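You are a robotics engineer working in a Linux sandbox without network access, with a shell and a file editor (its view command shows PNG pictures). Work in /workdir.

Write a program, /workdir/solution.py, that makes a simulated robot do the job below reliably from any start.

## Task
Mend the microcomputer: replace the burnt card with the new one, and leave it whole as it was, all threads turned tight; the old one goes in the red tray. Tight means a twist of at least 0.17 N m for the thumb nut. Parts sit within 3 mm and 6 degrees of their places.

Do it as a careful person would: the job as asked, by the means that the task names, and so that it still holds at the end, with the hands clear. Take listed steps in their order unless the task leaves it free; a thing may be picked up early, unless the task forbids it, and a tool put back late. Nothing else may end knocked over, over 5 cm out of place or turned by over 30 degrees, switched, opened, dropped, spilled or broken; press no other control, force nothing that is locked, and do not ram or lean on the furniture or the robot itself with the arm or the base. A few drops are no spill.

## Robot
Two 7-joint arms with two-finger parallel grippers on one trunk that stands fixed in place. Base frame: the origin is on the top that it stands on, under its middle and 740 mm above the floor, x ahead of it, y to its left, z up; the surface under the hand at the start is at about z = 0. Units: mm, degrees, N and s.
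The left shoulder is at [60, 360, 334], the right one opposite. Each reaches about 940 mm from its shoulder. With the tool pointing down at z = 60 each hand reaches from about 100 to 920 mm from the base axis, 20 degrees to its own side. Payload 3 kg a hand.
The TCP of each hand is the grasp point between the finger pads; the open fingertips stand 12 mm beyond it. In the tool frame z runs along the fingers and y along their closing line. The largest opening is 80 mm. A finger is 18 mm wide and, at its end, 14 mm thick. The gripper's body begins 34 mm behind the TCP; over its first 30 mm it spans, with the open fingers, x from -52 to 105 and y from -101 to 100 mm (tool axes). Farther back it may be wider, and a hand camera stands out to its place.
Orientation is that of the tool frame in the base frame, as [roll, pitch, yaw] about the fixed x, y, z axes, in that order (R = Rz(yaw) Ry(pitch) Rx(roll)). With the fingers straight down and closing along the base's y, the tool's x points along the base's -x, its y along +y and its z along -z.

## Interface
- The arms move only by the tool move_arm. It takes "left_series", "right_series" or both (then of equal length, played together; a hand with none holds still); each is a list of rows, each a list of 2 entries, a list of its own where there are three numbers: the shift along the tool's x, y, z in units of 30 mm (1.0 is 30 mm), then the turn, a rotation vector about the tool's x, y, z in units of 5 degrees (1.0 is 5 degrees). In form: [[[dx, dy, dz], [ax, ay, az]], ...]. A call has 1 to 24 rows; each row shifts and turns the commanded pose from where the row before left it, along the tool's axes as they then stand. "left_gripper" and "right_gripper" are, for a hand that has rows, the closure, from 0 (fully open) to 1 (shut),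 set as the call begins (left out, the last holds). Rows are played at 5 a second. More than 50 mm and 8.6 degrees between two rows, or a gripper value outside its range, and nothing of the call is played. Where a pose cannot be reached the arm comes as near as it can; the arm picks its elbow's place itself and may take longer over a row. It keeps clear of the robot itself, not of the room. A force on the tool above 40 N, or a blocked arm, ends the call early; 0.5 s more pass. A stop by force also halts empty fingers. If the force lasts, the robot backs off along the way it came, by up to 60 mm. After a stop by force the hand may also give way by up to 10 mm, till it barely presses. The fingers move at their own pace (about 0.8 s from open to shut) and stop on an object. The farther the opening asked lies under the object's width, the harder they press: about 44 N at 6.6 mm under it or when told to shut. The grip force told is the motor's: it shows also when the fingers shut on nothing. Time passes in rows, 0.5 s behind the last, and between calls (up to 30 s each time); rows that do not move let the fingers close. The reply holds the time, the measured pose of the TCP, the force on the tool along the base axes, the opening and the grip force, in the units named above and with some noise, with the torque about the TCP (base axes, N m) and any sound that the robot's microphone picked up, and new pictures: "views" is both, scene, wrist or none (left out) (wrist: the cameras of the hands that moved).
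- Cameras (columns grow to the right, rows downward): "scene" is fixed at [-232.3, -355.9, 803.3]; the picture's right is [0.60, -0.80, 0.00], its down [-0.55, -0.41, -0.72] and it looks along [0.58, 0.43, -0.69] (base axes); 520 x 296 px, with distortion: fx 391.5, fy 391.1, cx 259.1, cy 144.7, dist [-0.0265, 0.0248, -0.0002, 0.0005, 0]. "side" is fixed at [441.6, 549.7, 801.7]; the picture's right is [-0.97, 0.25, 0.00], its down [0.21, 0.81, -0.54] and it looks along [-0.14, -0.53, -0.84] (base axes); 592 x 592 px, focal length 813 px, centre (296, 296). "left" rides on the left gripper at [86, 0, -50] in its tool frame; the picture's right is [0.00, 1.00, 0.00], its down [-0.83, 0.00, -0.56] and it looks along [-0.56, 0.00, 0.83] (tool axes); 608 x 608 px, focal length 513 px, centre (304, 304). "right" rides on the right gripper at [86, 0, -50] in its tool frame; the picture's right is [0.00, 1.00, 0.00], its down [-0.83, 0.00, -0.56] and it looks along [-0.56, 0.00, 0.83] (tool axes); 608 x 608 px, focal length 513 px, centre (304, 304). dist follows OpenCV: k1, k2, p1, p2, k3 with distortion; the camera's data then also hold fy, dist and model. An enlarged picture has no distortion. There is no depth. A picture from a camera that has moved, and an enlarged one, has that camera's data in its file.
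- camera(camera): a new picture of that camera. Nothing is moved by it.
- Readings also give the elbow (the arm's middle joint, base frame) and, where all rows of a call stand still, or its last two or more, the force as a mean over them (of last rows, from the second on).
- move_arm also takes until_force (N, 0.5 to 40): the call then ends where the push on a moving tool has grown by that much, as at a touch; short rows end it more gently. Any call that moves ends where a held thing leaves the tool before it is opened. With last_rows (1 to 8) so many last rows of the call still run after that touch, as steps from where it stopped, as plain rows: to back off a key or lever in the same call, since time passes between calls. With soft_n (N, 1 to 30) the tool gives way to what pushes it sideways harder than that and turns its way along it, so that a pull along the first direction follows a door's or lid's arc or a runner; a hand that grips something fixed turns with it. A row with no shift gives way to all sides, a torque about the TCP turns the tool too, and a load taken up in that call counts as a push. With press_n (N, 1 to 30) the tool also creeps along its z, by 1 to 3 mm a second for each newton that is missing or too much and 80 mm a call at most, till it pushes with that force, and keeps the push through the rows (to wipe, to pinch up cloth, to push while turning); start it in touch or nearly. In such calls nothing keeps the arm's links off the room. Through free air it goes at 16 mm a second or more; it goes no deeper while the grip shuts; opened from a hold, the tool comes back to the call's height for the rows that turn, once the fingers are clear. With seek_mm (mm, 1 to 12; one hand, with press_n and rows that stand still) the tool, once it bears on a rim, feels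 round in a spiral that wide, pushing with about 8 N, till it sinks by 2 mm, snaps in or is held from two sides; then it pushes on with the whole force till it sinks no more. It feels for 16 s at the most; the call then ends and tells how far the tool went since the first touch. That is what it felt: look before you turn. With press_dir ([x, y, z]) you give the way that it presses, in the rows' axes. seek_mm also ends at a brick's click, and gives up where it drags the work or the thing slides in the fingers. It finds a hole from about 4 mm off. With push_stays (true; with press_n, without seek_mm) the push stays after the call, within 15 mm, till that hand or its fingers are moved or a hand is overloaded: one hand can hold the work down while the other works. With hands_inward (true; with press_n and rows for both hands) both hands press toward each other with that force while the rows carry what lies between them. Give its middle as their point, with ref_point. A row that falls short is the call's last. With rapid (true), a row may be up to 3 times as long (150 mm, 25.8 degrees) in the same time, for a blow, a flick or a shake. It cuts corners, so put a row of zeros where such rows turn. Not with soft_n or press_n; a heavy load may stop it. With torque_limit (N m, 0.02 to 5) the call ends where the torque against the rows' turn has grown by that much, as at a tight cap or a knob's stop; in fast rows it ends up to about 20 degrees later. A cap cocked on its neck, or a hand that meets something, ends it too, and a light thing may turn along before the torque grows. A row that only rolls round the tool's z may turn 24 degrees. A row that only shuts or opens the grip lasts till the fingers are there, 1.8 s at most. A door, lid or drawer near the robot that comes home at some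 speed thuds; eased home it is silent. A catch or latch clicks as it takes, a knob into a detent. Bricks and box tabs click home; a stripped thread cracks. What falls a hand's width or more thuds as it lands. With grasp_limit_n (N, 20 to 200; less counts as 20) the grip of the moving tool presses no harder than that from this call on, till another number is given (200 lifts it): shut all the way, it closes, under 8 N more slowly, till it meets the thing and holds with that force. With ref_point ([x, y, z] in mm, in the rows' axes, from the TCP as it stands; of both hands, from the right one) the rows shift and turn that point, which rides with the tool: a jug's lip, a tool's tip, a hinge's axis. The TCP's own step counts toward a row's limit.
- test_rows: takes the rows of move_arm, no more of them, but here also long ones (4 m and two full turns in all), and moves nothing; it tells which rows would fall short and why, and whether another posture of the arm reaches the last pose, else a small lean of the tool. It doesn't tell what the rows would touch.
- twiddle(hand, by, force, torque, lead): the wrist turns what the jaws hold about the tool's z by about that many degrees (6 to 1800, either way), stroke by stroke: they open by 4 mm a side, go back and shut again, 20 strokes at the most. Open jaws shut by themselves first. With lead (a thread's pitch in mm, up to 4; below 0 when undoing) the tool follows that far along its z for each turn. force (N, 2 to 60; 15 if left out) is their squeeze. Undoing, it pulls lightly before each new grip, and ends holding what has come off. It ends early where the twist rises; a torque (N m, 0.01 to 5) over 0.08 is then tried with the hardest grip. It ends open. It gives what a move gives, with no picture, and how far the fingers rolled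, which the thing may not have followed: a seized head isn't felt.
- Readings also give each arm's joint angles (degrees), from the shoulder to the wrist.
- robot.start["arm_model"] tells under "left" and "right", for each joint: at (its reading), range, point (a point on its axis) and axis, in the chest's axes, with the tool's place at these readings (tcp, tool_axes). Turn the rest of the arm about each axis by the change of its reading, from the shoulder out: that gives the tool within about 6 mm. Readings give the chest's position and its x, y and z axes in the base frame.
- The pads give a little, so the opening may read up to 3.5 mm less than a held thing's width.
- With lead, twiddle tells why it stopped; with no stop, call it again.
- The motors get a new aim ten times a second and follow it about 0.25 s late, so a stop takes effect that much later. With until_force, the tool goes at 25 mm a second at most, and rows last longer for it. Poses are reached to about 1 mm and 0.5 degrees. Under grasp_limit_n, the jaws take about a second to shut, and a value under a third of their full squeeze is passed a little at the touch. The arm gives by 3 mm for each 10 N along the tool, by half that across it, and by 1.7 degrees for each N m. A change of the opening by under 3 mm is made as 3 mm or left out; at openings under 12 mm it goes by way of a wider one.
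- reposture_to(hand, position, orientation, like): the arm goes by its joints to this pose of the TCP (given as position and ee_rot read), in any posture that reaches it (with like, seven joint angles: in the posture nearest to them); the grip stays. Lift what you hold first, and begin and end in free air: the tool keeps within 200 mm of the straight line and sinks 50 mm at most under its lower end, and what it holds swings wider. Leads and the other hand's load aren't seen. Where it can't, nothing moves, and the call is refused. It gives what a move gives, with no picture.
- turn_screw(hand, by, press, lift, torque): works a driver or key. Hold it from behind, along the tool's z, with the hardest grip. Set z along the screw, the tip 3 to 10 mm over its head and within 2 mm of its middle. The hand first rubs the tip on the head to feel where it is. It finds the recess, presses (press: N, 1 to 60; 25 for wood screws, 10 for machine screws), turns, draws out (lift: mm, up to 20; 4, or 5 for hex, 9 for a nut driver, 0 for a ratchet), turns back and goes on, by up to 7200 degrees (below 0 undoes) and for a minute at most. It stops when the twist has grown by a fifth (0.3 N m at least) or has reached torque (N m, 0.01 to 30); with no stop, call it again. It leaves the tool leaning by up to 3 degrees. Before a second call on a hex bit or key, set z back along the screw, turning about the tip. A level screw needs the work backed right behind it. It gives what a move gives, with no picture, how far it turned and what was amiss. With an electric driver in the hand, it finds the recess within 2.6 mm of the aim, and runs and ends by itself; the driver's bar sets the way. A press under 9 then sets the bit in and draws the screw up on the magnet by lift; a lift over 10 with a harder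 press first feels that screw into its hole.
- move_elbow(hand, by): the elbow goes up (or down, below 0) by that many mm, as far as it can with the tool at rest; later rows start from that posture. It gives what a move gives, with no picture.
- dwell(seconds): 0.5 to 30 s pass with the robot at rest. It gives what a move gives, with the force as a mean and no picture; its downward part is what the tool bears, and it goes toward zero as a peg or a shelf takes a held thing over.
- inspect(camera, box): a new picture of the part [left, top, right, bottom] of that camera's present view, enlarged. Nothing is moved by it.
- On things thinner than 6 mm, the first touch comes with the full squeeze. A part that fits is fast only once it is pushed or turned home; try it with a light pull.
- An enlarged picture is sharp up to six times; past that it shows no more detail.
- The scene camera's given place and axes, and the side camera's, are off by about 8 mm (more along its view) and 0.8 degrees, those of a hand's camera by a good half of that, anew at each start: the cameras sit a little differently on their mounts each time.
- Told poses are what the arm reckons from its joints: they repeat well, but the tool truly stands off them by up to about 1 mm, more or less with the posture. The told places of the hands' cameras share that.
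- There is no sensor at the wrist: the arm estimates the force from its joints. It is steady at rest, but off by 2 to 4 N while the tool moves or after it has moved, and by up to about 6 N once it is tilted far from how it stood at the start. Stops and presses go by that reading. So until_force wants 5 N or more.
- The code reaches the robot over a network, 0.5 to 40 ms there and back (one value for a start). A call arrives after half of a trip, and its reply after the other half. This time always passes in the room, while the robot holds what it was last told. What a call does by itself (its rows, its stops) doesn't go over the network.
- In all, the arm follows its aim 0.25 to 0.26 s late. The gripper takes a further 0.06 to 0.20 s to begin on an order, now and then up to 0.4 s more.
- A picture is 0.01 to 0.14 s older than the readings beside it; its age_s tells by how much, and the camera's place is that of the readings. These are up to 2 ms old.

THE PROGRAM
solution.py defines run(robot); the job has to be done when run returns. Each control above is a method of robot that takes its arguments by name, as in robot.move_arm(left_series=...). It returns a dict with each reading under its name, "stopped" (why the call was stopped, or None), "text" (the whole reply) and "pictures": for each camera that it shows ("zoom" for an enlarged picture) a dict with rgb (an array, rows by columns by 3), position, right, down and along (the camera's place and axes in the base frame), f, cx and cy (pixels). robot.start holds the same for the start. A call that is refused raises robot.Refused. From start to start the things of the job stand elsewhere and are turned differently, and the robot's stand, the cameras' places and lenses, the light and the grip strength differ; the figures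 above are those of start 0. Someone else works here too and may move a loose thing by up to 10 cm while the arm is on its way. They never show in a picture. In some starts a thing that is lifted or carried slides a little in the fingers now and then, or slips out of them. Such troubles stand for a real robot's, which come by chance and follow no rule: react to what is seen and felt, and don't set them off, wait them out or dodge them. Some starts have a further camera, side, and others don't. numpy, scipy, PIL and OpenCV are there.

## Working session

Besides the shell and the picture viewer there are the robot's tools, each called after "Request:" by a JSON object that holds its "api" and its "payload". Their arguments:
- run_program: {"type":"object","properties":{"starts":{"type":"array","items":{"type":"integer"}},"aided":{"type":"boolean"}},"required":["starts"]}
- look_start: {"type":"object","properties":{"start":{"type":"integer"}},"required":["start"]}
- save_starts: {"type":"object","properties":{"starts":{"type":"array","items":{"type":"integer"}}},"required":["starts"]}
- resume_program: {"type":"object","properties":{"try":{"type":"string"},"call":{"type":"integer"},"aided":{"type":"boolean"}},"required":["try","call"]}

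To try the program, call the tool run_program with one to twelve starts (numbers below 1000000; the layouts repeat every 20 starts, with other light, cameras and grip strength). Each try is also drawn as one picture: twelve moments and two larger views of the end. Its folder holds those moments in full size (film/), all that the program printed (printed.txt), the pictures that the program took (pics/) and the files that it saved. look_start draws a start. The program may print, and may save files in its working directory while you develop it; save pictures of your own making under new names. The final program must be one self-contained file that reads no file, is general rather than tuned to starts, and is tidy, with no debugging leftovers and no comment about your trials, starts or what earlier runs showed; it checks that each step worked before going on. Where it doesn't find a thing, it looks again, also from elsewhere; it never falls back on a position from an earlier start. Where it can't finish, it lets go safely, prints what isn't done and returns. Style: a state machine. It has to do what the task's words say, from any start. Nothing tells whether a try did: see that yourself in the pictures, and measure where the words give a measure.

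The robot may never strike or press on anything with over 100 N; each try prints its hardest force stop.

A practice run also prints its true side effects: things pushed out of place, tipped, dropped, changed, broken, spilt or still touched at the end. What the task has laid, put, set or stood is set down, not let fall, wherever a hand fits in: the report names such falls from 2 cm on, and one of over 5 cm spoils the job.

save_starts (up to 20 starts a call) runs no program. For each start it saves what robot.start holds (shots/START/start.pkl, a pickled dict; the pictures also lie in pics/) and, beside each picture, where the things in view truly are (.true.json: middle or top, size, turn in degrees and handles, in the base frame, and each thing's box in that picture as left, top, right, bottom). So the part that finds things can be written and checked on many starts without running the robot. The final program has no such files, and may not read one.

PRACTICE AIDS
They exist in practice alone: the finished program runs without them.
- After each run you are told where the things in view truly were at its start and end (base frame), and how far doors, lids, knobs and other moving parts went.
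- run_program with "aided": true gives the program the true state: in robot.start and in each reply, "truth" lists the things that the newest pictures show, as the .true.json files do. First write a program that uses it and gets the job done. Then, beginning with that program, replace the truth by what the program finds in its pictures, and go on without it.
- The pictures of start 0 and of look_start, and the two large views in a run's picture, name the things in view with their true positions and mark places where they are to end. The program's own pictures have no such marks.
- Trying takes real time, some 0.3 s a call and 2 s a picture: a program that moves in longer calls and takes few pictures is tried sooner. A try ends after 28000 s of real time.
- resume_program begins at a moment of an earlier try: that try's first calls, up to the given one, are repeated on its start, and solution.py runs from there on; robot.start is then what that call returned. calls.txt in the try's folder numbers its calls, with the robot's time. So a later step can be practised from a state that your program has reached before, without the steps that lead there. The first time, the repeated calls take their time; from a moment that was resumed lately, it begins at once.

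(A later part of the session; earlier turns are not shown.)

```bash
cd /workdir/dev; grep -E "^  #(19[2-9]|20[0-6]) t|lay \[" ../runs/036_start163/log.txt | cut -c1-420; echo; grep -E "^  #(19[6-9]|20[0-9]) t|lay \[" ../runs/028_start135/log.txt | cut -c1-380; echo; grep -h -E "feel<lower<scrap" ../runs/03[67]_*/log.txt | awk 'NR%2==1' | cut -c1-120 | sed 's/feel<lower<scrap//' | head -30
```

```text
    lay [195.39 -197.96 55.06 | 180.00 25.00 87.44]
  #192 t345.9 L travel<scrap p[196.3 -198.7 156.0] y-92.4 F[-0.4, 0.9, 0.9] T0.14 w35.1 q[62, 16, 16, 136, 26, 4, -41] 
  #193 t348.8 L go<descend<travel p[194.3 -197.9 99.8] y-92.4 F[-1.2, -0.2, 0.1] T0.26 w35.1 q[58, 25, 20, 135, 27, -3, -44] 
  #195 t350.1 L feel<lower<scrap p[194.8 -198.5 96.2] y-92.5 F[-1.9, -6.1, 2.0] T0.44 w35.1 q[60, 25, 18, 134, 27, -2, -43] stopped in row 3 (left hand): the force on the tool changed by as much as was asked; the commanded pose now lies on the row's line, as far along as the tool got
  #196 t354.2 L feel<lift<back_off p[195.3 -196.3 140.6] y-92.5 F[-0.4, -0.4, -0.9] T0.04 w35.1 q[60, 18, 18, 136, 26, 1, -42] 
    lay [191.25 -203.36 59.98 | 180.00 20.00 107.43]
  #198 t355.2 L go<rise<travel p[195.1 -196.3 156.9] y-92.5 F[-1.0, 0.5, -0.7] T0.11 w35.1 q[61, 16, 17, 137, 26, 3, -41] 
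  #199 t356.5 L travel<scrap p[190.6 -203.6 133.8] y-72.6 F[-0.5, -0.6, -0.4] T0.18 w35.1 q[91, 19, -12, 134, 12, 6, -4] 
  #200 t358.2 L go<descend<travel p[191.4 -203.8 104.5] y-72.8 F[-0.1, -0.3, -0.5] T0.34 w35.1 q[88, 23, -9, 133, 14, 3, -6] 
  #202 t360.2 L feel<lower<scrap p[191.9 -203.7 70.3] y-72.7 F[0.0, -0.4, -0.6] T0.15 w35.1 q[85, 28, -5, 132, 15, 0, -7] 
  #203 t363.5 L feel<lower<scrap p[192.2 -203.6 59.1] y-72.4 F[-0.4, -0.1, 0.1] T0.23 w35.1 q[84, 30, -4, 131, 15, -2, -7] stopped in row 14 (left hand): the force on the tool changed by as much as was asked; the commanded pose now lies on the row's line, as far along as the tool got
  #204 t364.4 L open<release<scrap p[192.2 -203.5 59.0] y-72.4 F[-0.4, -0.1, -0.7] T0.21 w49.9 q[84, 30, -4, 131, 15, -2, -7] 
  #205 t365.7 L go<release<scrap p[187.2 -188.1 101.3] y-72.4 F[-0.1, -0.1, -1.2] T0.26 w49.9 q[87, 22, -8, 136, 14, 0, -6] 
  #206 t366.7 L go<rise<travel p[187.3 -188.1 149.8] y-72.4 F[-0.6, -0.7, -1.2] T0.16 w49.9 q[93, 15, -14, 137, 10, 7, -2] 

    lay [133.42 -186.09 58.87 | 180.00 20.00 114.37]
  #196 t358.5 L travel<scrap p[134.0 -186.3 114.6] y-65.4 F[-2.3, 2.8, 0.0] T0.09 w35.0 q[101, 19, -18, 138, -6, 3, 25] 
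  #197 t359.6 L go<descend<travel p[133.0 -185.9 104.2] y-65.6 F[-2.5, 1.3, 0.2] T0.08 w35.0 q[100, 21, -17, 138, -5, 1, 25] 
  #199 t361.7 L feel<lower<scrap p[134.4 -185.8 76.7] y-65.5 F[-2.1, 1.5, 1.0] T0.03 w35.0 q[98, 25, -15, 137, -5, -1, 25] stops so far: 1 | stopped in row 8 (left hand): the arm was blocked (arm near the robot's body); the commanded pose is now the measured one
  #200 t365.8 L feel<lift<back_off p[134.5 -185.8 122.2] y-65.6 F[-0.5, 2.2, -1.0] T-0.06 w35.0 q[100, 18, -17, 139, -6, 4, 25] stops so far: 1
    lay [149.06 -189.67 58.58 | 180.00 20.00 44.46]
  #202 t367.4 L go<rise<travel p[134.4 -185.7 131.5] y-65.6 F[-0.8, 1.7, 0.1] T0.01 w35.0 q[101, 17, -18, 139, -6, 5, 25] stops so far: 1
  #203 t369.8 L travel<scrap p[150.0 -190.1 130.8] y-135.1 F[-1.9, 1.0, -0.4] T0.17 w35.0 q[37, 22, 40, 133, 9, 19, -69] stops so far: 1
  #204 t370.8 L raise_elbow<travel<scrap p[149.7 -190.1 130.6] y-135.2 F[-1.5, 0.8, -1.0] T0.24 w35.0 q[48, 20, 30, 132, 20, 20, -77] left hand out of reach, approached as far as the arm can: row 1 | stops so far: 1
  #205 t372.5 L go<descend<travel p[149.2 -189.8 103.9] y-135.8 F[-2.4, 0.9, -0.5] T0.3 w35.0 q[48, 24, 30, 132, 18, 16, -77] stops so far: 1
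  #207 t374.7 L feel<lower<scrap p[147.6 -189.5 68.8] y-135.7 F[-1.2, 0.2, -0.9] T0.1 w35.0 q[50, 29, 28, 131, 17, 13, -78] stops so far: 1
  #208 t377.6 L feel<lower<scrap p[147.4 -189.5 58.0] y-135.8 F[-0.9, 1.1, 2.5] T0.14 w35.0 q[50, 31, 28, 131, 17, 11, -78] stops so far: 1 | stopped in row 12 (left hand): the force on the tool changed by as much as was asked; the commanded pose now lies on the row's line, as far along as the tool got
  #209 t378.5 L open<release<scrap p[147.3 -189.4 57.9] y-135.8 F[-0.9, 0.9, 1.9] T0.14 w50.1 q[50, 31, 28, 131, 17, 11, -78] stops so far: 1

  #196 t345.1 L  p[255.9 -148.2 64.0] y-120.5 F[-0.5, 1.6, 2.1] T0.11 w35.1 q[54, 26, 15, 130, 59, 15, -
  #195 t343.3 L  p[339.1 -144.0 61.8] y-114.2 F[1.7, -0.4, 1.4] T-0.16 w35.1 q[29, 33, 30, 127, 30, 11, 
  #197 t347.5 L  p[295.6 -205.1 65.1] y-104.7 F[-2.5, 0.1, 0.5] T0.47 w34.7 q[46, 34, 22, 122, 33, 6, -7
  #208 t392.8 L  p[134.4 -187.4 68.8] y-65.4 F[0.7, 1.5, -0.8] T0.06 w35.0 q[98, 27, -15, 137, -7, -2, 2
  #196 t337.4 L  p[333.7 -92.5 64.8] y-117.9 F[1.0, 1.6, 0.8] T0.07 w35.1 q[51, 24, 6, 131, 61, 21, -117
  #199 t349.7 L  p[312.3 -144.4 63.8] y-118.8 F[-1.2, 2.1, -0.5] T0.23 w34.9 q[29, 32, 32, 129, 30, 11, 
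  #198 t357.5 L  p[173.5 -99.3 74.3] y-70.1 F[-0.2, 0.1, -0.2] T-0.03 w35.0 q[77, 17, -4, 149, -18, -2, 
  #197 t350.8 L  p[252.4 -193.8 70.3] y-49.8 F[-0.7, 0.2, 0.1] T0.17 w34.7 q[92, 31, -19, 130, 7, 1, 20]
  #195 t351.6 L  p[212.8 -75.8 78.0] y-101.4 F[-0.9, -1.3, -0.5] T0.0 w35.0 q[44, 21, 27, 134, -25, 43, 
  #195 t350.1 L  p[194.8 -198.5 96.2] y-92.5 F[-1.9, -6.1, 2.0] T0.44 w35.1 q[60, 25, 18, 134, 27, -2, -
  #203 t363.5 L  p[192.2 -203.6 59.1] y-72.4 F[-0.4, -0.1, 0.1] T0.23 w35.1 q[84, 30, -4, 131, 15, -2, -
  #196 t344.3 L  p[225.5 -176.6 57.4] y-69.9 F[0.1, -0.3, 1.8] T0.22 w35.0 q[78, 29, -1, 134, 22, -4, -1
  #202 t354.7 L  p[268.9 -191.9 53.1] y-126.0 F[-0.3, 1.5, -0.5] T0.1 w35.2 q[45, 34, 23, 123, 36, 15, -
  #211 t365.1 L  p[332.5 -196.9 53.8] y-119.6 F[-1.1, 1.2, 2.0] T0.06 w35.1 q[38, 38, 24, 117, 26, 16, -
  #197 t345.7 L  p[261.9 -83.4 64.9] y-141.8 F[-1.3, -1.4, 0.2] T0.18 w35.0 q[43, 21, 18, 137, 46, 24, -
  #199 t369.6 L  p[157.9 -130.9 68.7] y-140.8 F[-0.4, -0.9, 2.9] T-0.02 w35.0 q[98, 22, -20, 135, 72, 30
  #198 t354.9 L  p[172.7 -71.1 62.0] y-87.0 F[1.2, -1.0, 2.8] T-0.12 w35.1 q[61, 18, 14, 154, 10, -7, -2
  #197 t352.9 L  p[314.9 -184.8 58.6] y-123.2 F[0.7, -0.3, 2.3] T-0.09 w35.0 q[50, 33, 14, 120, 30, 19, 
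  #196 t356.1 L  p[255.7 -147.3 54.0] y-119.8 F[-0.3, 0.0, 2.2] T-0.16 w35.0 q[61, 27, 9, 129, 66, 16, -
  #202 t350.1 L  p[340.2 -145.9 59.5] y-114.1 F[0.6, 0.3, -1.6] T-0.19 w35.0 q[29, 33, 29, 127, 29, 11, 
  #198 t359.1 L  p[294.5 -207.8 54.7] y-104.0 F[-3.1, 0.8, 2.0] T0.11 w35.1 q[45, 36, 23, 122, 32, 5, -7
  #207 t384.9 L  p[136.2 -188.9 59.6] y-65.0 F[-2.0, 1.7, 3.2] T0.3 w35.0 q[98, 29, -15, 136, -6, -3, 27
  #200 t357.8 L  p[272.1 -88.4 53.4] y-122.6 F[-0.4, 0.1, -0.5] T0.05 w35.0 q[56, 23, 8, 136, 69, 19, -1
  #206 t373.3 L  p[112.9 -152.6 71.5] y-80.8 F[0.3, -1.5, -0.6] T-0.04 w35.0 q[82, 21, 1, 139, -7, 8, 9]
```

Request:
{"api": "run_program", "payload": {"starts": [194,195,196,197,198,199,200,201,208,215,229,237]}}

```text
start 194: the program ran to its end; ended at 818 s after 448 calls; force stops 0; side effects: none; picture: runs/043_start194/film.png
truly, at the start (base frame, mm): cage lid middle [230.0, -10.0, 115.0], turned -90.0 degrees; processor card middle [230.0, 32.0, 66.0], turned -90.0 degrees; new card middle [145.0, 136.0, 41.0], turned -127.0 degrees; program card middle [230.0, -24.0, 66.0], turned -90.0 degrees; serial card middle [230.0, -52.0, 66.0], turned -90.0 degrees; thumb nut middle [230.0, 62.0, 114.0], turned -90.0 degrees; thumb nut middle [230.0, -82.0, 114.0], turned -90.0 degrees; burnt card middle [230.0, 4.0, 66.0], turned -90.0 degrees; red tray top [290.0, -222.0, 4.0], turned 96.0 degrees; leaflet middle [544.0, -53.0, 133.0], turned -77.0 degrees; leaflet middle [590.0, -520.0, 133.0], turned -90.0 degrees; white rig board middle [373.0, -360.0, 11.0], turned -88.0 degrees; red rig board middle [283.0, -360.0, 11.0], turned -93.0 degrees; red tray middle [290.0, -222.0, 13.0], turned -84.0 degrees; rig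 base middle [305.0, -520.0, 48.0], turned -90.0 degrees
truly, at the end (base frame, mm): cage lid middle [228.0, -10.0, 115.0], turned -92.0 degrees; processor card middle [229.0, 33.0, 66.0], turned -92.0 degrees; new card middle [228.0, 5.0, 66.0], turned -92.0 degrees; program card middle [227.0, -23.0, 66.0], turned -92.0 degrees; serial card middle [227.0, -51.0, 66.0], turned -92.0 degrees; thumb nut middle [230.0, 63.0, 114.0], turned -131.0 degrees; thumb nut middle [226.0, -81.0, 114.0], turned -143.0 degrees; burnt card middle [287.0, -233.0, 7.0], turned -104.0 degrees; red tray top [290.0, -223.0, 4.0], turned 96.0 degrees; black cartridge middle [220.0, -976.0, 9.0], turned -84.0 degrees; pink chip case middle [217.0, -1054.0, 10.0], turned -95.0 degrees; white kit box left side middle [109.0, -1132.0, 2.0], turned to 0.0 degrees (shut 90.0, open 0.0); white kit box left back ear middle [204.0, -1132.0, 2.0], turned to 0.0 degrees (shut 90.0, open 0.0)
truly, parts that move: white kit box left side turns from 90 (shut) to 0 (open) degrees: 0 at the start, 0 to 0 on the way, 0 at the end; white kit box left back ear turns from 90 (shut) to 0 (open) degrees: 0 at the start, 0 to 0 on the way, 0 at the end
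The microcomputer is mended.

start 195: the program ran to its end; ended at 900 s after 455 calls; force stops 0; side effects: none; picture: runs/043_start195/film.png
truly, at the start (base frame, mm): cage lid middle [180.0, -10.0, 115.0], turned -90.0 degrees; processor card middle [180.0, 32.0, 66.0], turned -90.0 degrees; new card middle [128.0, 171.0, 41.0], turned -86.0 degrees; program card middle [180.0, -24.0, 66.0], turned -90.0 degrees; serial card middle [180.0, -52.0, 66.0], turned -90.0 degrees; thumb nut middle [180.0, 62.0, 114.0], turned -90.0 degrees; thumb nut middle [180.0, -82.0, 114.0], turned -90.0 degrees; burnt card middle [180.0, 4.0, 66.0], turned -90.0 degrees; red tray top [140.0, -199.0, 4.0], turned 114.0 degrees; leaflet middle [540.0, -520.0, 133.0], turned -90.0 degrees; leaflet middle [417.0, -26.0, 133.0], turned -72.0 degrees; white rig board middle [323.0, -360.0, 11.0], turned -88.0 degrees; red rig board middle [233.0, -360.0, 11.0], turned -93.0 degrees; rig base middle [255.0, -520.0, 48.0], turned -90.0 degrees
truly, at the end (base frame, mm): cage lid middle [181.0, -13.0, 115.0], turned -89.0 degrees; processor card middle [180.0, 30.0, 66.0], turned -89.0 degrees; new card middle [180.0, 2.0, 66.0], turned -89.0 degrees; program card middle [181.0, -26.0, 66.0], turned -89.0 degrees; serial card middle [181.0, -54.0, 66.0], turned -89.0 degrees; thumb nut middle [180.0, 60.0, 114.0], turned -166.0 degrees; thumb nut middle [182.0, -84.0, 114.0], turned -122.0 degrees; burnt card middle [146.0, -213.0, 7.0], turned -64.0 degrees; red tray top [141.0, -199.0, 4.0], turned 114.0 degrees; black cartridge middle [170.0, -976.0, 9.0], turned -84.0 degrees; pink chip case middle [167.0, -1054.0, 10.0], turned -95.0 degrees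; white kit box left back ear middle [154.0, -1132.0, 2.0], turned to 0.0 degrees (shut 90.0, open 0.0); white kit box left side middle [59.0, -1132.0, 2.0], turned to 0.0 degrees (shut 90.0, open 0.0)
truly, parts that move: white kit box left back ear turns from 90 (shut) to 0 (open) degrees: 0 at the start, 0 to 0 on the way, 0 at the end; white kit box left side turns from 90 (shut) to 0 (open) degrees: 0 at the start, 0 to 0 on the way, 0 at the end
lay the burnt card in the tray: the left hand did not get where it was sent
The microcomputer is mended.

start 196: the program ran to its end; ended at 835 s after 447 calls; force stops 0; side effects: none; picture: runs/043_start196/film.png
truly, at the start (base frame, mm): cage lid middle [280.0, 90.0, 115.0], turned -90.0 degrees; processor card middle [280.0, 132.0, 66.0], turned -90.0 degrees; new card middle [152.0, 185.0, 41.0], turned -81.0 degrees; program card middle [280.0, 76.0, 66.0], turned -90.0 degrees; serial card middle [280.0, 48.0, 66.0], turned -90.0 degrees; thumb nut middle [280.0, 162.0, 114.0], turned -90.0 degrees; thumb nut middle [280.0, 18.0, 114.0], turned -90.0 degrees; burnt card middle [280.0, 104.0, 66.0], turned -90.0 degrees; red tray top [326.0, -106.0, 4.0], turned 92.0 degrees; leaflet middle [574.0, 127.0, 133.0], turned -108.0 degrees; white rig board middle [423.0, -260.0, 11.0], turned -88.0 degrees; leaflet middle [640.0, -420.0, 133.0], turned -90.0 degrees; red tray middle [326.0, -106.0, 13.0], turned -88.0 degrees; card cage middle [280.0, 90.0, 58.0], turned -90.0 degrees; red rig board middle [333.0, -260.0, 11.0], turned -93.0 degrees
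truly, at the end (base frame, mm): cage lid middle [278.0, 90.0, 115.0], turned -89.0 degrees; processor card middle [277.0, 133.0, 66.0], turned -89.0 degrees; new card middle [277.0, 105.0, 66.0], turned -89.0 degrees; program card middle [278.0, 77.0, 66.0], turned -89.0 degrees; serial card middle [278.0, 49.0, 66.0], turned -89.0 degrees; thumb nut middle [277.0, 163.0, 114.0], turned -142.0 degrees; thumb nut middle [278.0, 19.0, 114.0], turned 179.0 degrees; burnt card middle [323.0, -116.0, 7.0], turned -117.0 degrees; red tray top [326.0, -106.0, 4.0], turned 92.0 degrees; white kit box left side middle [159.0, -1032.0, 2.0], turned to 0.0 degrees (shut 90.0, open 0.0); white kit box left front ear middle [61.0, -1032.0, 2.0], turned to -0.0 degrees (shut 90.0, open 0.0); pink chip case middle [267.0, -954.0, 10.0], turned -95.0 degrees; black cartridge middle [270.0, -876.0, 9.0], turned -84.0 degrees; white kit box left back ear middle [254.0, -1032.0, 2.0], turned to 0.0 degrees (shut 90.0, open 0.0); white kit box middle [159.0, -1140.0, 2.0], turned -90.0 degrees; white kit box front wall middle [63.0, -1140.0, 2.0], turned to -0.0 degrees (shut 90.0, open 0.0)
truly, parts that move: white kit box left side turns from 90 (shut) to 0 (open) degrees: 0 at the start, 0 to 0 on the way, 0 at the end; white kit box left front ear turns from 90 (shut) to 0 (open) degrees: -0 at the start, -0 to -0 on the way, -0 at the end; white kit box left back ear turns from 90 (shut) to 0 (open) degrees: 0 at the start, 0 to 0 on the way, 0 at the end; white kit box front wall turns from 90 (shut) to 0 (open) degrees: -0 at the start, -0 to -0 on the way, -0 at the end
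The microcomputer is mended.

start 197: the program ran to its end; ended at 813 s after 439 calls; force stops 0; side effects: none; picture: runs/043_start197/film.png
truly, at the start (base frame, mm): cage lid middle [230.0, 40.0, 115.0], turned -90.0 degrees; new card middle [313.0, 206.0, 41.0], turned -126.0 degrees; program card middle [230.0, 26.0, 66.0], turned -90.0 degrees; serial card middle [230.0, -2.0, 66.0], turned -90.0 degrees; thumb nut middle [230.0, 112.0, 114.0], turned -90.0 degrees; thumb nut middle [230.0, -32.0, 114.0], turned -90.0 degrees; burnt card middle [230.0, 54.0, 66.0], turned -90.0 degrees; red tray top [305.0, -158.0, 4.0], turned 111.0 degrees; leaflet middle [553.0, 69.0, 133.0], turned -94.0 degrees; leaflet middle [590.0, -470.0, 133.0], turned -90.0 degrees; white rig board middle [373.0, -310.0, 11.0], turned -88.0 degrees; red tray middle [305.0, -158.0, 13.0], turned -69.0 degrees
truly, at the end (base frame, mm): cage lid middle [230.0, 40.0, 115.0], turned -90.0 degrees; new card middle [230.0, 54.0, 66.0], turned -91.0 degrees; program card middle [230.0, 26.0, 66.0], turned -90.0 degrees; serial card middle [230.0, -2.0, 66.0], turned -90.0 degrees; thumb nut middle [230.0, 112.0, 114.0], turned -124.0 degrees; thumb nut middle [229.0, -32.0, 114.0], turned 143.0 degrees; burnt card middle [298.0, -170.0, 7.0], turned -118.0 degrees; red tray top [305.0, -158.0, 4.0], turned 111.0 degrees; black cartridge middle [220.0, -926.0, 9.0], turned -84.0 degrees; pink chip case middle [217.0, -1004.0, 10.0], turned -95.0 degrees; white kit box left side middle [108.0, -1082.0, 2.0], turned to 0.0 degrees (shut 90.0, open 0.0); white kit box left back ear middle [203.0, -1082.0, 2.0], turned to 0.0 degrees (shut 90.0, open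 0.0); white kit box left front ear middle [10.0, -1082.0, 2.0], turned to -0.0 degrees (shut 90.0, open 0.0)
truly, parts that move: white kit box left side turns from 90 (shut) to 0 (open) degrees: 0 at the start, 0 to 0 on the way, 0 at the end; white kit box left back ear turns from 90 (shut) to 0 (open) degrees: 0 at the start, 0 to 0 on the way, 0 at the end; white kit box left front ear turns from 90 (shut) to 0 (open) degrees: -0 at the start, -0 to -0 on the way, -0 at the end
The microcomputer is mended.

start 198: the program ran to its end; ended at 856 s after 464 calls; force stops 0; side effects: none; picture: runs/043_start198/film.png
truly, at the start (base frame, mm): cage lid middle [230.0, 90.0, 115.0], turned -90.0 degrees; processor card middle [230.0, 132.0, 66.0], turned -90.0 degrees; new card middle [102.0, 117.0, 41.0], turned -128.0 degrees; thumb nut middle [230.0, 162.0, 114.0], turned -90.0 degrees; thumb nut middle [230.0, 18.0, 114.0], turned -90.0 degrees; burnt card middle [230.0, 104.0, 66.0], turned -90.0 degrees; red tray top [263.0, -102.0, 4.0], turned 118.0 degrees; leaflet middle [515.0, 185.0, 133.0], turned -85.0 degrees; leaflet middle [590.0, -420.0, 133.0], turned -90.0 degrees; white rig board middle [373.0, -260.0, 11.0], turned -88.0 degrees; red tray middle [263.0, -102.0, 13.0], turned -62.0 degrees; red rig board middle [283.0, -260.0, 11.0], turned -93.0 degrees
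truly, at the end (base frame, mm): cage lid middle [229.0, 87.0, 115.0], turned -89.0 degrees; processor card middle [229.0, 130.0, 66.0], turned -89.0 degrees; new card middle [229.0, 102.0, 66.0], turned -89.0 degrees; program card middle [229.0, 74.0, 66.0], turned -89.0 degrees; serial card middle [230.0, 46.0, 66.0], turned -89.0 degrees; thumb nut middle [228.0, 160.0, 114.0], turned -131.0 degrees; thumb nut middle [230.0, 16.0, 114.0], turned -159.0 degrees; burnt card middle [256.0, -112.0, 7.0], turned -119.0 degrees; red tray top [263.0, -103.0, 4.0], turned 118.0 degrees; pink chip case middle [217.0, -954.0, 10.0], turned -95.0 degrees; white kit box left side middle [108.0, -1032.0, 2.0], turned to 0.0 degrees (shut 90.0, open 0.0); black cartridge middle [220.0, -876.0, 9.0], turned -84.0 degrees; white kit box left back ear middle [203.0, -1032.0, 2.0], turned to 0.0 degrees (shut 90.0, open 0.0); white kit box left front ear middle [10.0, -1032.0, 2.0], turned to -0.0 degrees (shut 90.0, open 0.0); teal t-shirt middle [255.0, 790.0, 24.0], its own corners (two of the hem, then the upper outer ends) [[271.0, 781.0, 28.0], [63.0, 824.0, 2.0], [185.0, 892.0, 1.0], [266.0, 888.0, 69.0]], the middle of its top edge [187.0, 943.0, 24.0], 21% lying open; white kit box middle [108.0, -1140.0, 2.0], turned -90.0 degrees
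truly, parts that move: white kit box left side turns from 90 (shut) to 0 (open) degrees: 0 at the start, 0 to 0 on the way, 0 at the end; white kit box left back ear turns from 90 (shut) to 0 (open) degrees: 0 at the start, 0 to 0 on the way, 0 at the end; white kit box left front ear turns from 90 (shut) to 0 (open) degrees: -0 at the start, -0 to -0 on the way, -0 at the end
put the right nut aside: the right nut slipped out of the fingers
The microcomputer is mended.

start 199: the program ran to its end; ended at 827 s after 451 calls; force stops 0; side effects: none; picture: runs/043_start199/film.png
truly, at the start (base frame, mm): cage lid middle [230.0, 90.0, 115.0], turned -90.0 degrees; processor card middle [230.0, 132.0, 66.0], turned -90.0 degrees; new card middle [272.0, 271.0, 41.0], turned -87.0 degrees; program card middle [230.0, 76.0, 66.0], turned -90.0 degrees; serial card middle [230.0, 48.0, 66.0], turned -90.0 degrees; thumb nut middle [230.0, 162.0, 114.0], turned -90.0 degrees; thumb nut middle [230.0, 18.0, 114.0], turned -90.0 degrees; burnt card middle [230.0, 104.0, 66.0], turned -90.0 degrees; red tray top [176.0, -107.0, 4.0], turned 90.0 degrees; leaflet middle [517.0, 86.0, 133.0], turned -96.0 degrees; card stand middle [272.0, 271.0, 22.0], turned -87.0 degrees; leaflet middle [590.0, -420.0, 133.0], turned -90.0 degrees; white rig board middle [373.0, -260.0, 11.0], turned -88.0 degrees
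truly, at the end (base frame, mm): cage lid middle [229.0, 88.0, 115.0], turned -89.0 degrees; processor card middle [228.0, 131.0, 66.0], turned -89.0 degrees; new card middle [229.0, 103.0, 66.0], turned -89.0 degrees; program card middle [229.0, 75.0, 66.0], turned -89.0 degrees; serial card middle [230.0, 47.0, 66.0], turned -89.0 degrees; thumb nut middle [228.0, 161.0, 114.0], turned -24.0 degrees; thumb nut middle [230.0, 17.0, 114.0], turned 165.0 degrees; burnt card middle [181.0, -123.0, 7.0], turned -68.0 degrees; red tray top [177.0, -108.0, 4.0], turned 90.0 degrees; pink chip case middle [217.0, -954.0, 10.0], turned -95.0 degrees; white kit box left side middle [108.0, -1032.0, 2.0], turned to 0.0 degrees (shut 90.0, open 0.0); black cartridge middle [220.0, -876.0, 9.0], turned -84.0 degrees; white kit box left back ear middle [203.0, -1032.0, 2.0], turned to 0.0 degrees (shut 90.0, open 0.0); white kit box left front ear middle [10.0, -1032.0, 2.0], turned to -0.0 degrees (shut 90.0, open 0.0); teal t-shirt middle [255.0, 790.0, 24.0], its own corners (two of the hem, then the upper outer ends) [[271.0, 781.0, 28.0], [63.0, 824.0, 2.0], [185.0, 892.0, 1.0], [266.0, 888.0, 69.0]], the middle of its top edge [187.0, 943.0, 24.0], 21% lying open; white kit box middle [108.0, -1140.0, 2.0], turned -90.0 degrees
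truly, parts that move: white kit box left side turns from 90 (shut) to 0 (open) degrees: 0 at the start, 0 to 0 on the way, 0 at the end; white kit box left back ear turns from 90 (shut) to 0 (open) degrees: 0 at the start, 0 to 0 on the way, 0 at the end; white kit box left lid wing turns from 90 (shut) to 0 (open) degrees: 0 at the start, 0 to 0 on the way, 0 at the end; white kit box left front ear turns from 90 (shut) to 0 (open) degrees: -0 at the start, -0 to -0 on the way, -0 at the end
set the right nut on its stud: the right nut slipped out of the fingers
The microcomputer is mended.

start 200: the program ran to its end; ended at 785 s after 439 calls; force stops 0; side effects: none; picture: runs/043_start200/film.png
truly, at the start (base frame, mm): cage lid middle [280.0, -10.0, 115.0], turned -90.0 degrees; processor card middle [280.0, 32.0, 66.0], turned -90.0 degrees; new card middle [276.0, 155.0, 41.0], turned -83.0 degrees; program card middle [280.0, -24.0, 66.0], turned -90.0 degrees; serial card middle [280.0, -52.0, 66.0], turned -90.0 degrees; thumb nut middle [280.0, 62.0, 114.0], turned -90.0 degrees; thumb nut middle [280.0, -82.0, 114.0], turned -90.0 degrees; burnt card middle [280.0, 4.0, 66.0], turned -90.0 degrees; red tray top [261.0, -205.0, 4.0], turned 100.0 degrees; leaflet middle [511.0, 106.0, 133.0], turned -103.0 degrees; leaflet middle [640.0, -520.0, 133.0], turned -90.0 degrees; white rig board middle [423.0, -360.0, 11.0], turned -88.0 degrees; card stand middle [276.0, 155.0, 22.0], turned -83.0 degrees; card cage middle [280.0, -10.0, 58.0], turned -90.0 degrees; red rig board middle [333.0, -360.0, 11.0], turned -93.0 degrees
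truly, at the end (base frame, mm): cage lid middle [277.0, -10.0, 115.0], turned -90.0 degrees; processor card middle [277.0, 32.0, 66.0], turned -90.0 degrees; new card middle [277.0, 4.0, 66.0], turned -90.0 degrees; program card middle [277.0, -24.0, 66.0], turned -90.0 degrees; serial card middle [277.0, -52.0, 66.0], turned -90.0 degrees; thumb nut middle [277.0, 62.0, 114.0], turned -131.0 degrees; thumb nut middle [277.0, -82.0, 114.0], turned -113.0 degrees; burnt card middle [266.0, -215.0, 7.0], turned -57.0 degrees; red tray top [261.0, -205.0, 4.0], turned 100.0 degrees; black cartridge middle [270.0, -976.0, 9.0], turned -84.0 degrees; pink chip case middle [267.0, -1054.0, 10.0], turned -95.0 degrees; white kit box left side middle [159.0, -1132.0, 2.0], turned to 0.0 degrees (shut 90.0, open 0.0); white kit box left front ear middle [61.0, -1132.0, 2.0], turned to -0.0 degrees (shut 90.0, open 0.0)
truly, parts that move: white kit box left side turns from 90 (shut) to 0 (open) degrees: 0 at the start, 0 to 0 on the way, 0 at the end; white kit box left front ear turns from 90 (shut) to 0 (open) degrees: -0 at the start, -0 to -0 on the way, -0 at the end
The microcomputer is mended.

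start 201: the program ran to its end; ended at 825 s after 446 calls; force stops 0; side effects: none; picture: runs/043_start201/film.png
truly, at the start (base frame, mm): cage lid middle [180.0, 40.0, 115.0], turned -90.0 degrees; processor card middle [180.0, 82.0, 66.0], turned -90.0 degrees; new card middle [89.0, 186.0, 41.0], turned -96.0 degrees; program card middle [180.0, 26.0, 66.0], turned -90.0 degrees; serial card middle [180.0, -2.0, 66.0], turned -90.0 degrees; thumb nut middle [180.0, 112.0, 114.0], turned -90.0 degrees; thumb nut middle [180.0, -32.0, 114.0], turned -90.0 degrees; burnt card middle [180.0, 54.0, 66.0], turned -90.0 degrees; red tray top [114.0, -157.0, 4.0], turned 69.0 degrees; leaflet middle [444.0, 163.0, 133.0], turned -86.0 degrees; leaflet middle [540.0, -470.0, 133.0], turned -90.0 degrees; white rig board middle [323.0, -310.0, 11.0], turned -88.0 degrees; red rig board middle [233.0, -310.0, 11.0], turned -93.0 degrees
truly, at the end (base frame, mm): cage lid middle [180.0, 38.0, 115.0], turned -89.0 degrees; processor card middle [179.0, 81.0, 66.0], turned -89.0 degrees; new card middle [180.0, 53.0, 66.0], turned -89.0 degrees; program card middle [180.0, 25.0, 66.0], turned -89.0 degrees; serial card middle [181.0, -3.0, 66.0], turned -89.0 degrees; thumb nut middle [179.0, 111.0, 114.0], turned 149.0 degrees; thumb nut middle [181.0, -33.0, 114.0], turned -175.0 degrees; burnt card middle [105.0, -171.0, 7.0], turned -118.0 degrees; red tray top [114.0, -157.0, 4.0], turned 69.0 degrees; black cartridge middle [170.0, -926.0, 9.0], turned -84.0 degrees; pink chip case middle [167.0, -1004.0, 10.0], turned -95.0 degrees; white kit box left back ear middle [153.0, -1082.0, 2.0], turned to 0.0 degrees (shut 90.0, open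 0.0); white kit box left side middle [58.0, -1082.0, 2.0], turned to 0.0 degrees (shut 90.0, open 0.0); teal t-shirt middle [205.0, 740.0, 24.0], its own corners (two of the hem, then the upper outer ends) [[221.0, 731.0, 28.0], [13.0, 774.0, 2.0], [135.0, 842.0, 1.0], [216.0, 838.0, 69.0]], the middle of its top edge [137.0, 893.0, 24.0], 21% lying open; white kit box left lid wing middle [247.0, -1092.0, 2.0], turned to 0.0 degrees (shut 90.0, open 0.0); white kit box left front ear middle [-40.0, -1082.0, 2.0], turned to -0.0 degrees (shut 90.0, open 0.0)
truly, parts that move: white kit box left back ear turns from 90 (shut) to 0 (open) degrees: 0 at the start, 0 to 0 on the way, 0 at the end; white kit box left side turns from 90 (shut) to 0 (open) degrees: 0 at the start, 0 to 0 on the way, 0 at the end; white kit box left lid wing turns from 90 (shut) to 0 (open) degrees: 0 at the start, 0 to 0 on the way, 0 at the end; white kit box left front ear turns from 90 (shut) to 0 (open) degrees: -0 at the start, -0 to -0 on the way, -0 at the end
The microcomputer is mended.

start 208: the program ran to its end; ended at 815 s after 442 calls; force stops 0; side effects: none; picture: runs/043_start208/film.png
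truly, at the start (base frame, mm): cage lid middle [230.0, -60.0, 115.0], turned -90.0 degrees; processor card middle [230.0, -18.0, 66.0], turned -90.0 degrees; new card middle [139.0, 103.0, 41.0], turned -106.0 degrees; program card middle [230.0, -74.0, 66.0], turned -90.0 degrees; serial card middle [230.0, -102.0, 66.0], turned -90.0 degrees; thumb nut middle [230.0, 12.0, 114.0], turned -90.0 degrees; thumb nut middle [230.0, -132.0, 114.0], turned -90.0 degrees; burnt card middle [230.0, -46.0, 66.0], turned -90.0 degrees; red tray top [206.0, -231.0, 4.0], turned 80.0 degrees; leaflet middle [494.0, -38.0, 133.0], turned -104.0 degrees; leaflet middle [590.0, -570.0, 133.0], turned -90.0 degrees; white rig board middle [373.0, -410.0, 11.0], turned -88.0 degrees; red rig board middle [283.0, -410.0, 11.0], turned -93.0 degrees; rig base middle [305.0, -570.0, 48.0], turned -90.0 degrees; nylon spacer middle [211.0, -443.0, 8.0], turned -90.0 degrees
truly, at the end (base frame, mm): cage lid middle [228.0, -61.0, 115.0], turned -89.0 degrees; processor card middle [227.0, -18.0, 66.0], turned -89.0 degrees; new card middle [228.0, -46.0, 66.0], turned -89.0 degrees; program card middle [228.0, -74.0, 66.0], turned -89.0 degrees; serial card middle [228.0, -102.0, 66.0], turned -89.0 degrees; thumb nut middle [227.0, 12.0, 114.0], turned -132.0 degrees; thumb nut middle [229.0, -132.0, 114.0], turned 2.0 degrees; burnt card middle [196.0, -239.0, 7.0], turned -137.0 degrees; red tray top [206.0, -231.0, 4.0], turned 80.0 degrees; black cartridge middle [220.0, -1026.0, 9.0], turned -84.0 degrees; pink chip case middle [217.0, -1104.0, 10.0], turned -95.0 degrees
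The microcomputer is mended.

start 215: the program ran to its end; ended at 906 s after 456 calls; force stops 0; side effects: none; picture: runs/043_start215/film.png
truly, at the start (base frame, mm): cage lid middle [180.0, -10.0, 115.0], turned -90.0 degrees; processor card middle [180.0, 32.0, 66.0], turned -90.0 degrees; new card middle [128.0, 171.0, 41.0], turned -86.0 degrees; program card middle [180.0, -24.0, 66.0], turned -90.0 degrees; serial card middle [180.0, -52.0, 66.0], turned -90.0 degrees; thumb nut middle [180.0, 62.0, 114.0], turned -90.0 degrees; thumb nut middle [180.0, -82.0, 114.0], turned -90.0 degrees; burnt card middle [180.0, 4.0, 66.0], turned -90.0 degrees; red tray top [140.0, -199.0, 4.0], turned 114.0 degrees; leaflet middle [540.0, -520.0, 133.0], turned -90.0 degrees; white rig board middle [323.0, -360.0, 11.0], turned -88.0 degrees; leaflet middle [417.0, -26.0, 133.0], turned -72.0 degrees; red rig board middle [233.0, -360.0, 11.0], turned -93.0 degrees; rig base middle [255.0, -520.0, 48.0], turned -90.0 degrees; nylon spacer middle [157.0, -350.0, 8.0], turned -90.0 degrees; nylon spacer middle [161.0, -307.0, 8.0], turned -90.0 degrees
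truly, at the end (base frame, mm): cage lid middle [179.0, -9.0, 115.0], turned -90.0 degrees; processor card middle [179.0, 33.0, 66.0], turned -90.0 degrees; new card middle [179.0, 5.0, 66.0], turned -90.0 degrees; program card middle [179.0, -23.0, 66.0], turned -90.0 degrees; serial card middle [179.0, -51.0, 66.0], turned -90.0 degrees; thumb nut middle [179.0, 63.0, 114.0], turned 180.0 degrees; thumb nut middle [179.0, -81.0, 114.0], turned -166.0 degrees; burnt card middle [147.0, -213.0, 7.0], turned -61.0 degrees; red tray top [140.0, -199.0, 4.0], turned 114.0 degrees; black cartridge middle [170.0, -976.0, 9.0], turned -84.0 degrees; pink chip case middle [167.0, -1054.0, 10.0], turned -95.0 degrees; white kit box left back ear middle [154.0, -1132.0, 2.0], turned to 0.0 degrees (shut 90.0, open 0.0); white kit box left side middle [59.0, -1132.0, 2.0], turned to 0.0 degrees (shut 90.0, open 0.0)
truly, parts that move: white kit box left back ear turns from 90 (shut) to 0 (open) degrees: 0 at the start, 0 to 0 on the way, 0 at the end; white kit box left side turns from 90 (shut) to 0 (open) degrees: 0 at the start, 0 to 0 on the way, 0 at the end
lay the burnt card in the tray: the left hand did not get where it was sent
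The microcomputer is mended.

start 229: the program ran to its end; ended at 857 s after 455 calls; force stops 0; side effects: none; picture: runs/043_start229/film.png
truly, at the start (base frame, mm): cage lid middle [180.0, 40.0, 115.0], turned -90.0 degrees; processor card middle [180.0, 82.0, 66.0], turned -90.0 degrees; new card middle [198.0, 198.0, 41.0], turned -109.0 degrees; program card middle [180.0, 26.0, 66.0], turned -90.0 degrees; serial card middle [180.0, -2.0, 66.0], turned -90.0 degrees; thumb nut middle [180.0, 112.0, 114.0], turned -90.0 degrees; thumb nut middle [180.0, -32.0, 114.0], turned -90.0 degrees; burnt card middle [180.0, 54.0, 66.0], turned -90.0 degrees; red tray top [161.0, -127.0, 4.0], turned 100.0 degrees; leaflet middle [426.0, 9.0, 133.0], turned -94.0 degrees; white rig board middle [323.0, -310.0, 11.0], turned -88.0 degrees
truly, at the end (base frame, mm): cage lid middle [180.0, 40.0, 115.0], turned -91.0 degrees; processor card middle [180.0, 82.0, 66.0], turned -91.0 degrees; new card middle [180.0, 54.0, 66.0], turned -90.0 degrees; program card middle [180.0, 26.0, 66.0], turned -91.0 degrees; serial card middle [179.0, -2.0, 66.0], turned -91.0 degrees; thumb nut middle [181.0, 112.0, 114.0], turned -177.0 degrees; thumb nut middle [179.0, -32.0, 114.0], turned 113.0 degrees; burnt card middle [149.0, -140.0, 7.0], turned -140.0 degrees; red tray top [161.0, -127.0, 4.0], turned 100.0 degrees; black cartridge middle [170.0, -926.0, 9.0], turned -84.0 degrees; pink chip case middle [167.0, -1004.0, 10.0], turned -95.0 degrees; white kit box left back ear middle [154.0, -1082.0, 2.0], turned to 0.0 degrees (shut 90.0, open 0.0); white kit box left side middle [59.0, -1082.0, 2.0], turned to 0.0 degrees (shut 90.0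, open 0.0); teal t-shirt middle [205.0, 740.0, 24.0], its own corners (two of the hem, then the upper outer ends) [[220.0, 731.0, 28.0], [13.0, 774.0, 2.0], [135.0, 842.0, 1.0], [215.0, 838.0, 69.0]], the middle of its top edge [137.0, 893.0, 24.0], 21% lying open; white kit box left lid wing middle [248.0, -1092.0, 2.0], turned to 0.0 degrees (shut 90.0, open 0.0); white kit box left front ear middle [-39.0, -1082.0, 2.0], turned to -0.0 degrees (shut 90.0, open 0.0)
truly, parts that move: white kit box left back ear turns from 90 (shut) to 0 (open) degrees: 0 at the start, 0 to 0 on the way, 0 at the end; white kit box left side turns from 90 (shut) to 0 (open) degrees: 0 at the start, 0 to 0 on the way, 0 at the end; white kit box left lid wing turns from 90 (shut) to 0 (open) degrees: 0 at the start, 0 to 0 on the way, 0 at the end; white kit box left front ear turns from 90 (shut) to 0 (open) degrees: -0 at the start, -0 to -0 on the way, -0 at the end
set the left nut on its stud: the left nut is not where it was
The microcomputer is mended.

start 237: the program ran to its end; ended at 806 s after 445 calls; force stops 0; side effects: none; picture: runs/043_start237/film.png
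truly, at the start (base frame, mm): cage lid middle [230.0, 40.0, 115.0], turned -90.0 degrees; new card middle [313.0, 206.0, 41.0], turned -126.0 degrees; thumb nut middle [230.0, 112.0, 114.0], turned -90.0 degrees; thumb nut middle [230.0, -32.0, 114.0], turned -90.0 degrees; red tray top [305.0, -158.0, 4.0], turned 111.0 degrees; leaflet middle [553.0, 69.0, 133.0], turned -94.0 degrees; leaflet middle [590.0, -470.0, 133.0], turned -90.0 degrees; card stand middle [313.0, 207.0, 22.0], turned -126.0 degrees; white rig board middle [373.0, -310.0, 11.0], turned -88.0 degrees
truly, at the end (base frame, mm): cage lid middle [230.0, 37.0, 115.0], turned -89.0 degrees; new card middle [229.0, 51.0, 66.0], turned -89.0 degrees; program card middle [230.0, 23.0, 66.0], turned -89.0 degrees; serial card middle [230.0, -5.0, 66.0], turned -89.0 degrees; thumb nut middle [228.0, 110.0, 114.0], turned -99.0 degrees; thumb nut middle [231.0, -34.0, 114.0], turned -170.0 degrees; burnt card middle [300.0, -168.0, 7.0], turned -120.0 degrees; red tray top [305.0, -158.0, 4.0], turned 111.0 degrees; black cartridge middle [220.0, -926.0, 9.0], turned -84.0 degrees; pink chip case middle [217.0, -1004.0, 10.0], turned -95.0 degrees; white kit box left side middle [108.0, -1082.0, 2.0], turned to 0.0 degrees (shut 90.0, open 0.0); white kit box left back ear middle [203.0, -1082.0, 2.0], turned to 0.0 degrees (shut 90.0, open 0.0); white kit box left front ear middle [10.0, -1082.0, 2.0], turned to -0.0 degrees (shut 90.0, open 0.0)
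truly, parts that move: white kit box left side turns from 90 (shut) to 0 (open) degrees: 0 at the start, 0 to 0 on the way, 0 at the end; white kit box left back ear turns from 90 (shut) to 0 (open) degrees: 0 at the start, 0 to 0 on the way, 0 at the end; white kit box left front ear turns from 90 (shut) to 0 (open) degrees: -0 at the start, -0 to -0 on the way, -0 at the end
The microcomputer is mended.
```

```bash
cd /workdir; cmp solution.py runs/043_start237/solution.py && cmp solution.py runs/042_start182/solution.py && echo same; cat runs/04[23]_*/printed.txt | sort | uniq -c; grep -c -E "#dev|truth|pickle" solution.py; head -8 solution.py
```

```text
same
     24 The microcomputer is mended.
      2 lay the burnt card in the tray: something was in the way of the burnt card
      2 lay the burnt card in the tray: the left hand did not get where it was sent
      2 put the lid aside: the lid slipped out of the fingers
      1 put the right nut aside: the right nut slipped out of the fingers
      3 set the left nut on its stud: the left nut is not where it was
      1 set the right nut on its stud: the right nut is not where it was
      1 set the right nut on its stud: the right nut slipped out of the fingers
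0
"""Mends the microcomputer: nuts off, lid off, burnt card into the red tray, new card in, lid on, nuts tight.

The parts are found with the hand cameras, by fitting models of their edges and colours to the pictures.
`Job` is the state machine; a part that slips or is moved is sought and taken up again.
Poses are 4 x 4 matrices, in the base frame unless said otherwise. Units are mm, degrees and N.
"""
from collections import Counter
from contextlib import suppress
```

View /workdir/runs/043_start199/film.png

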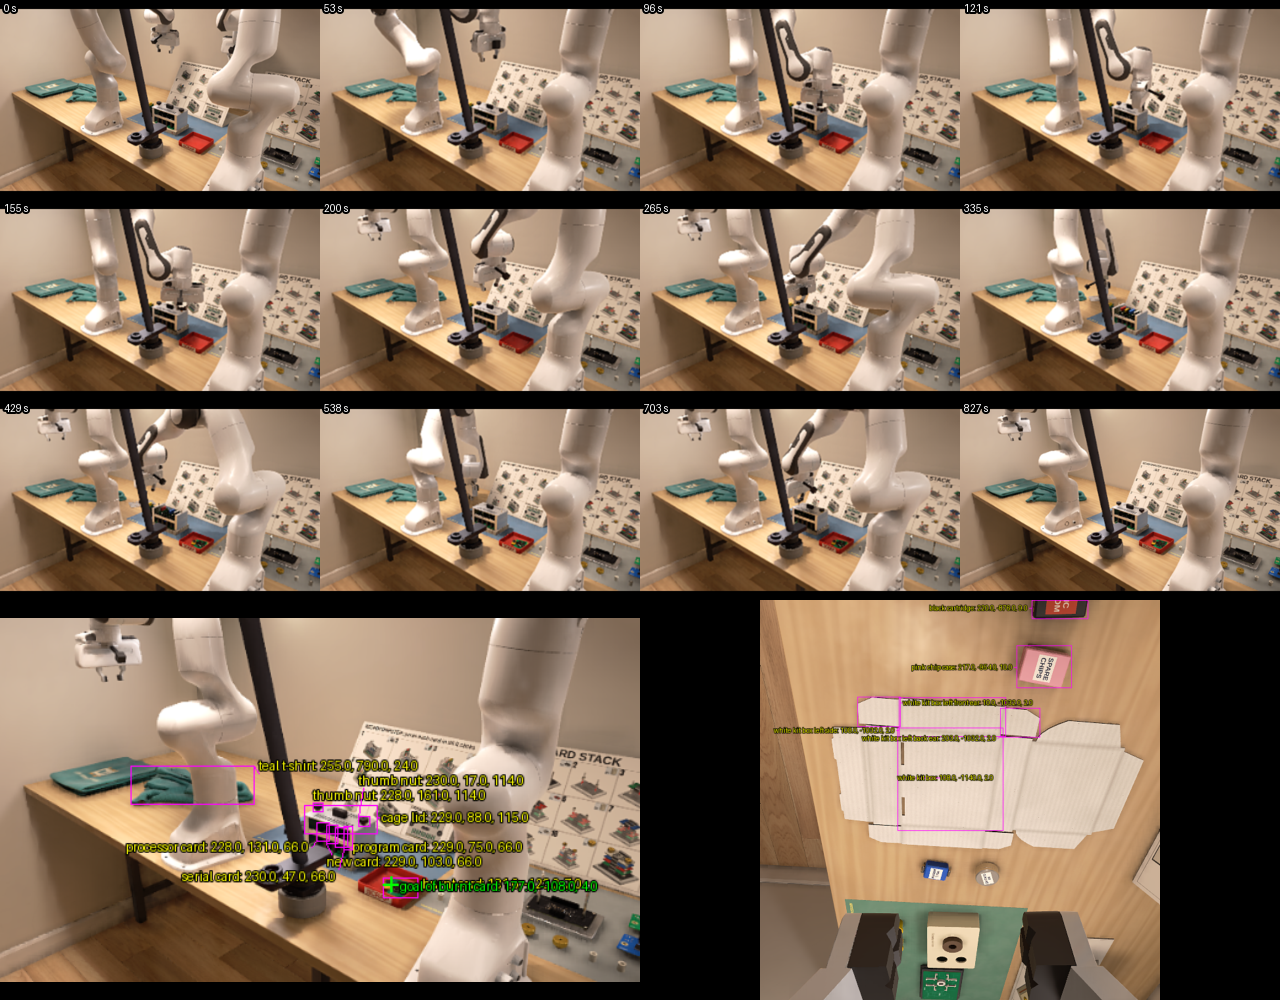

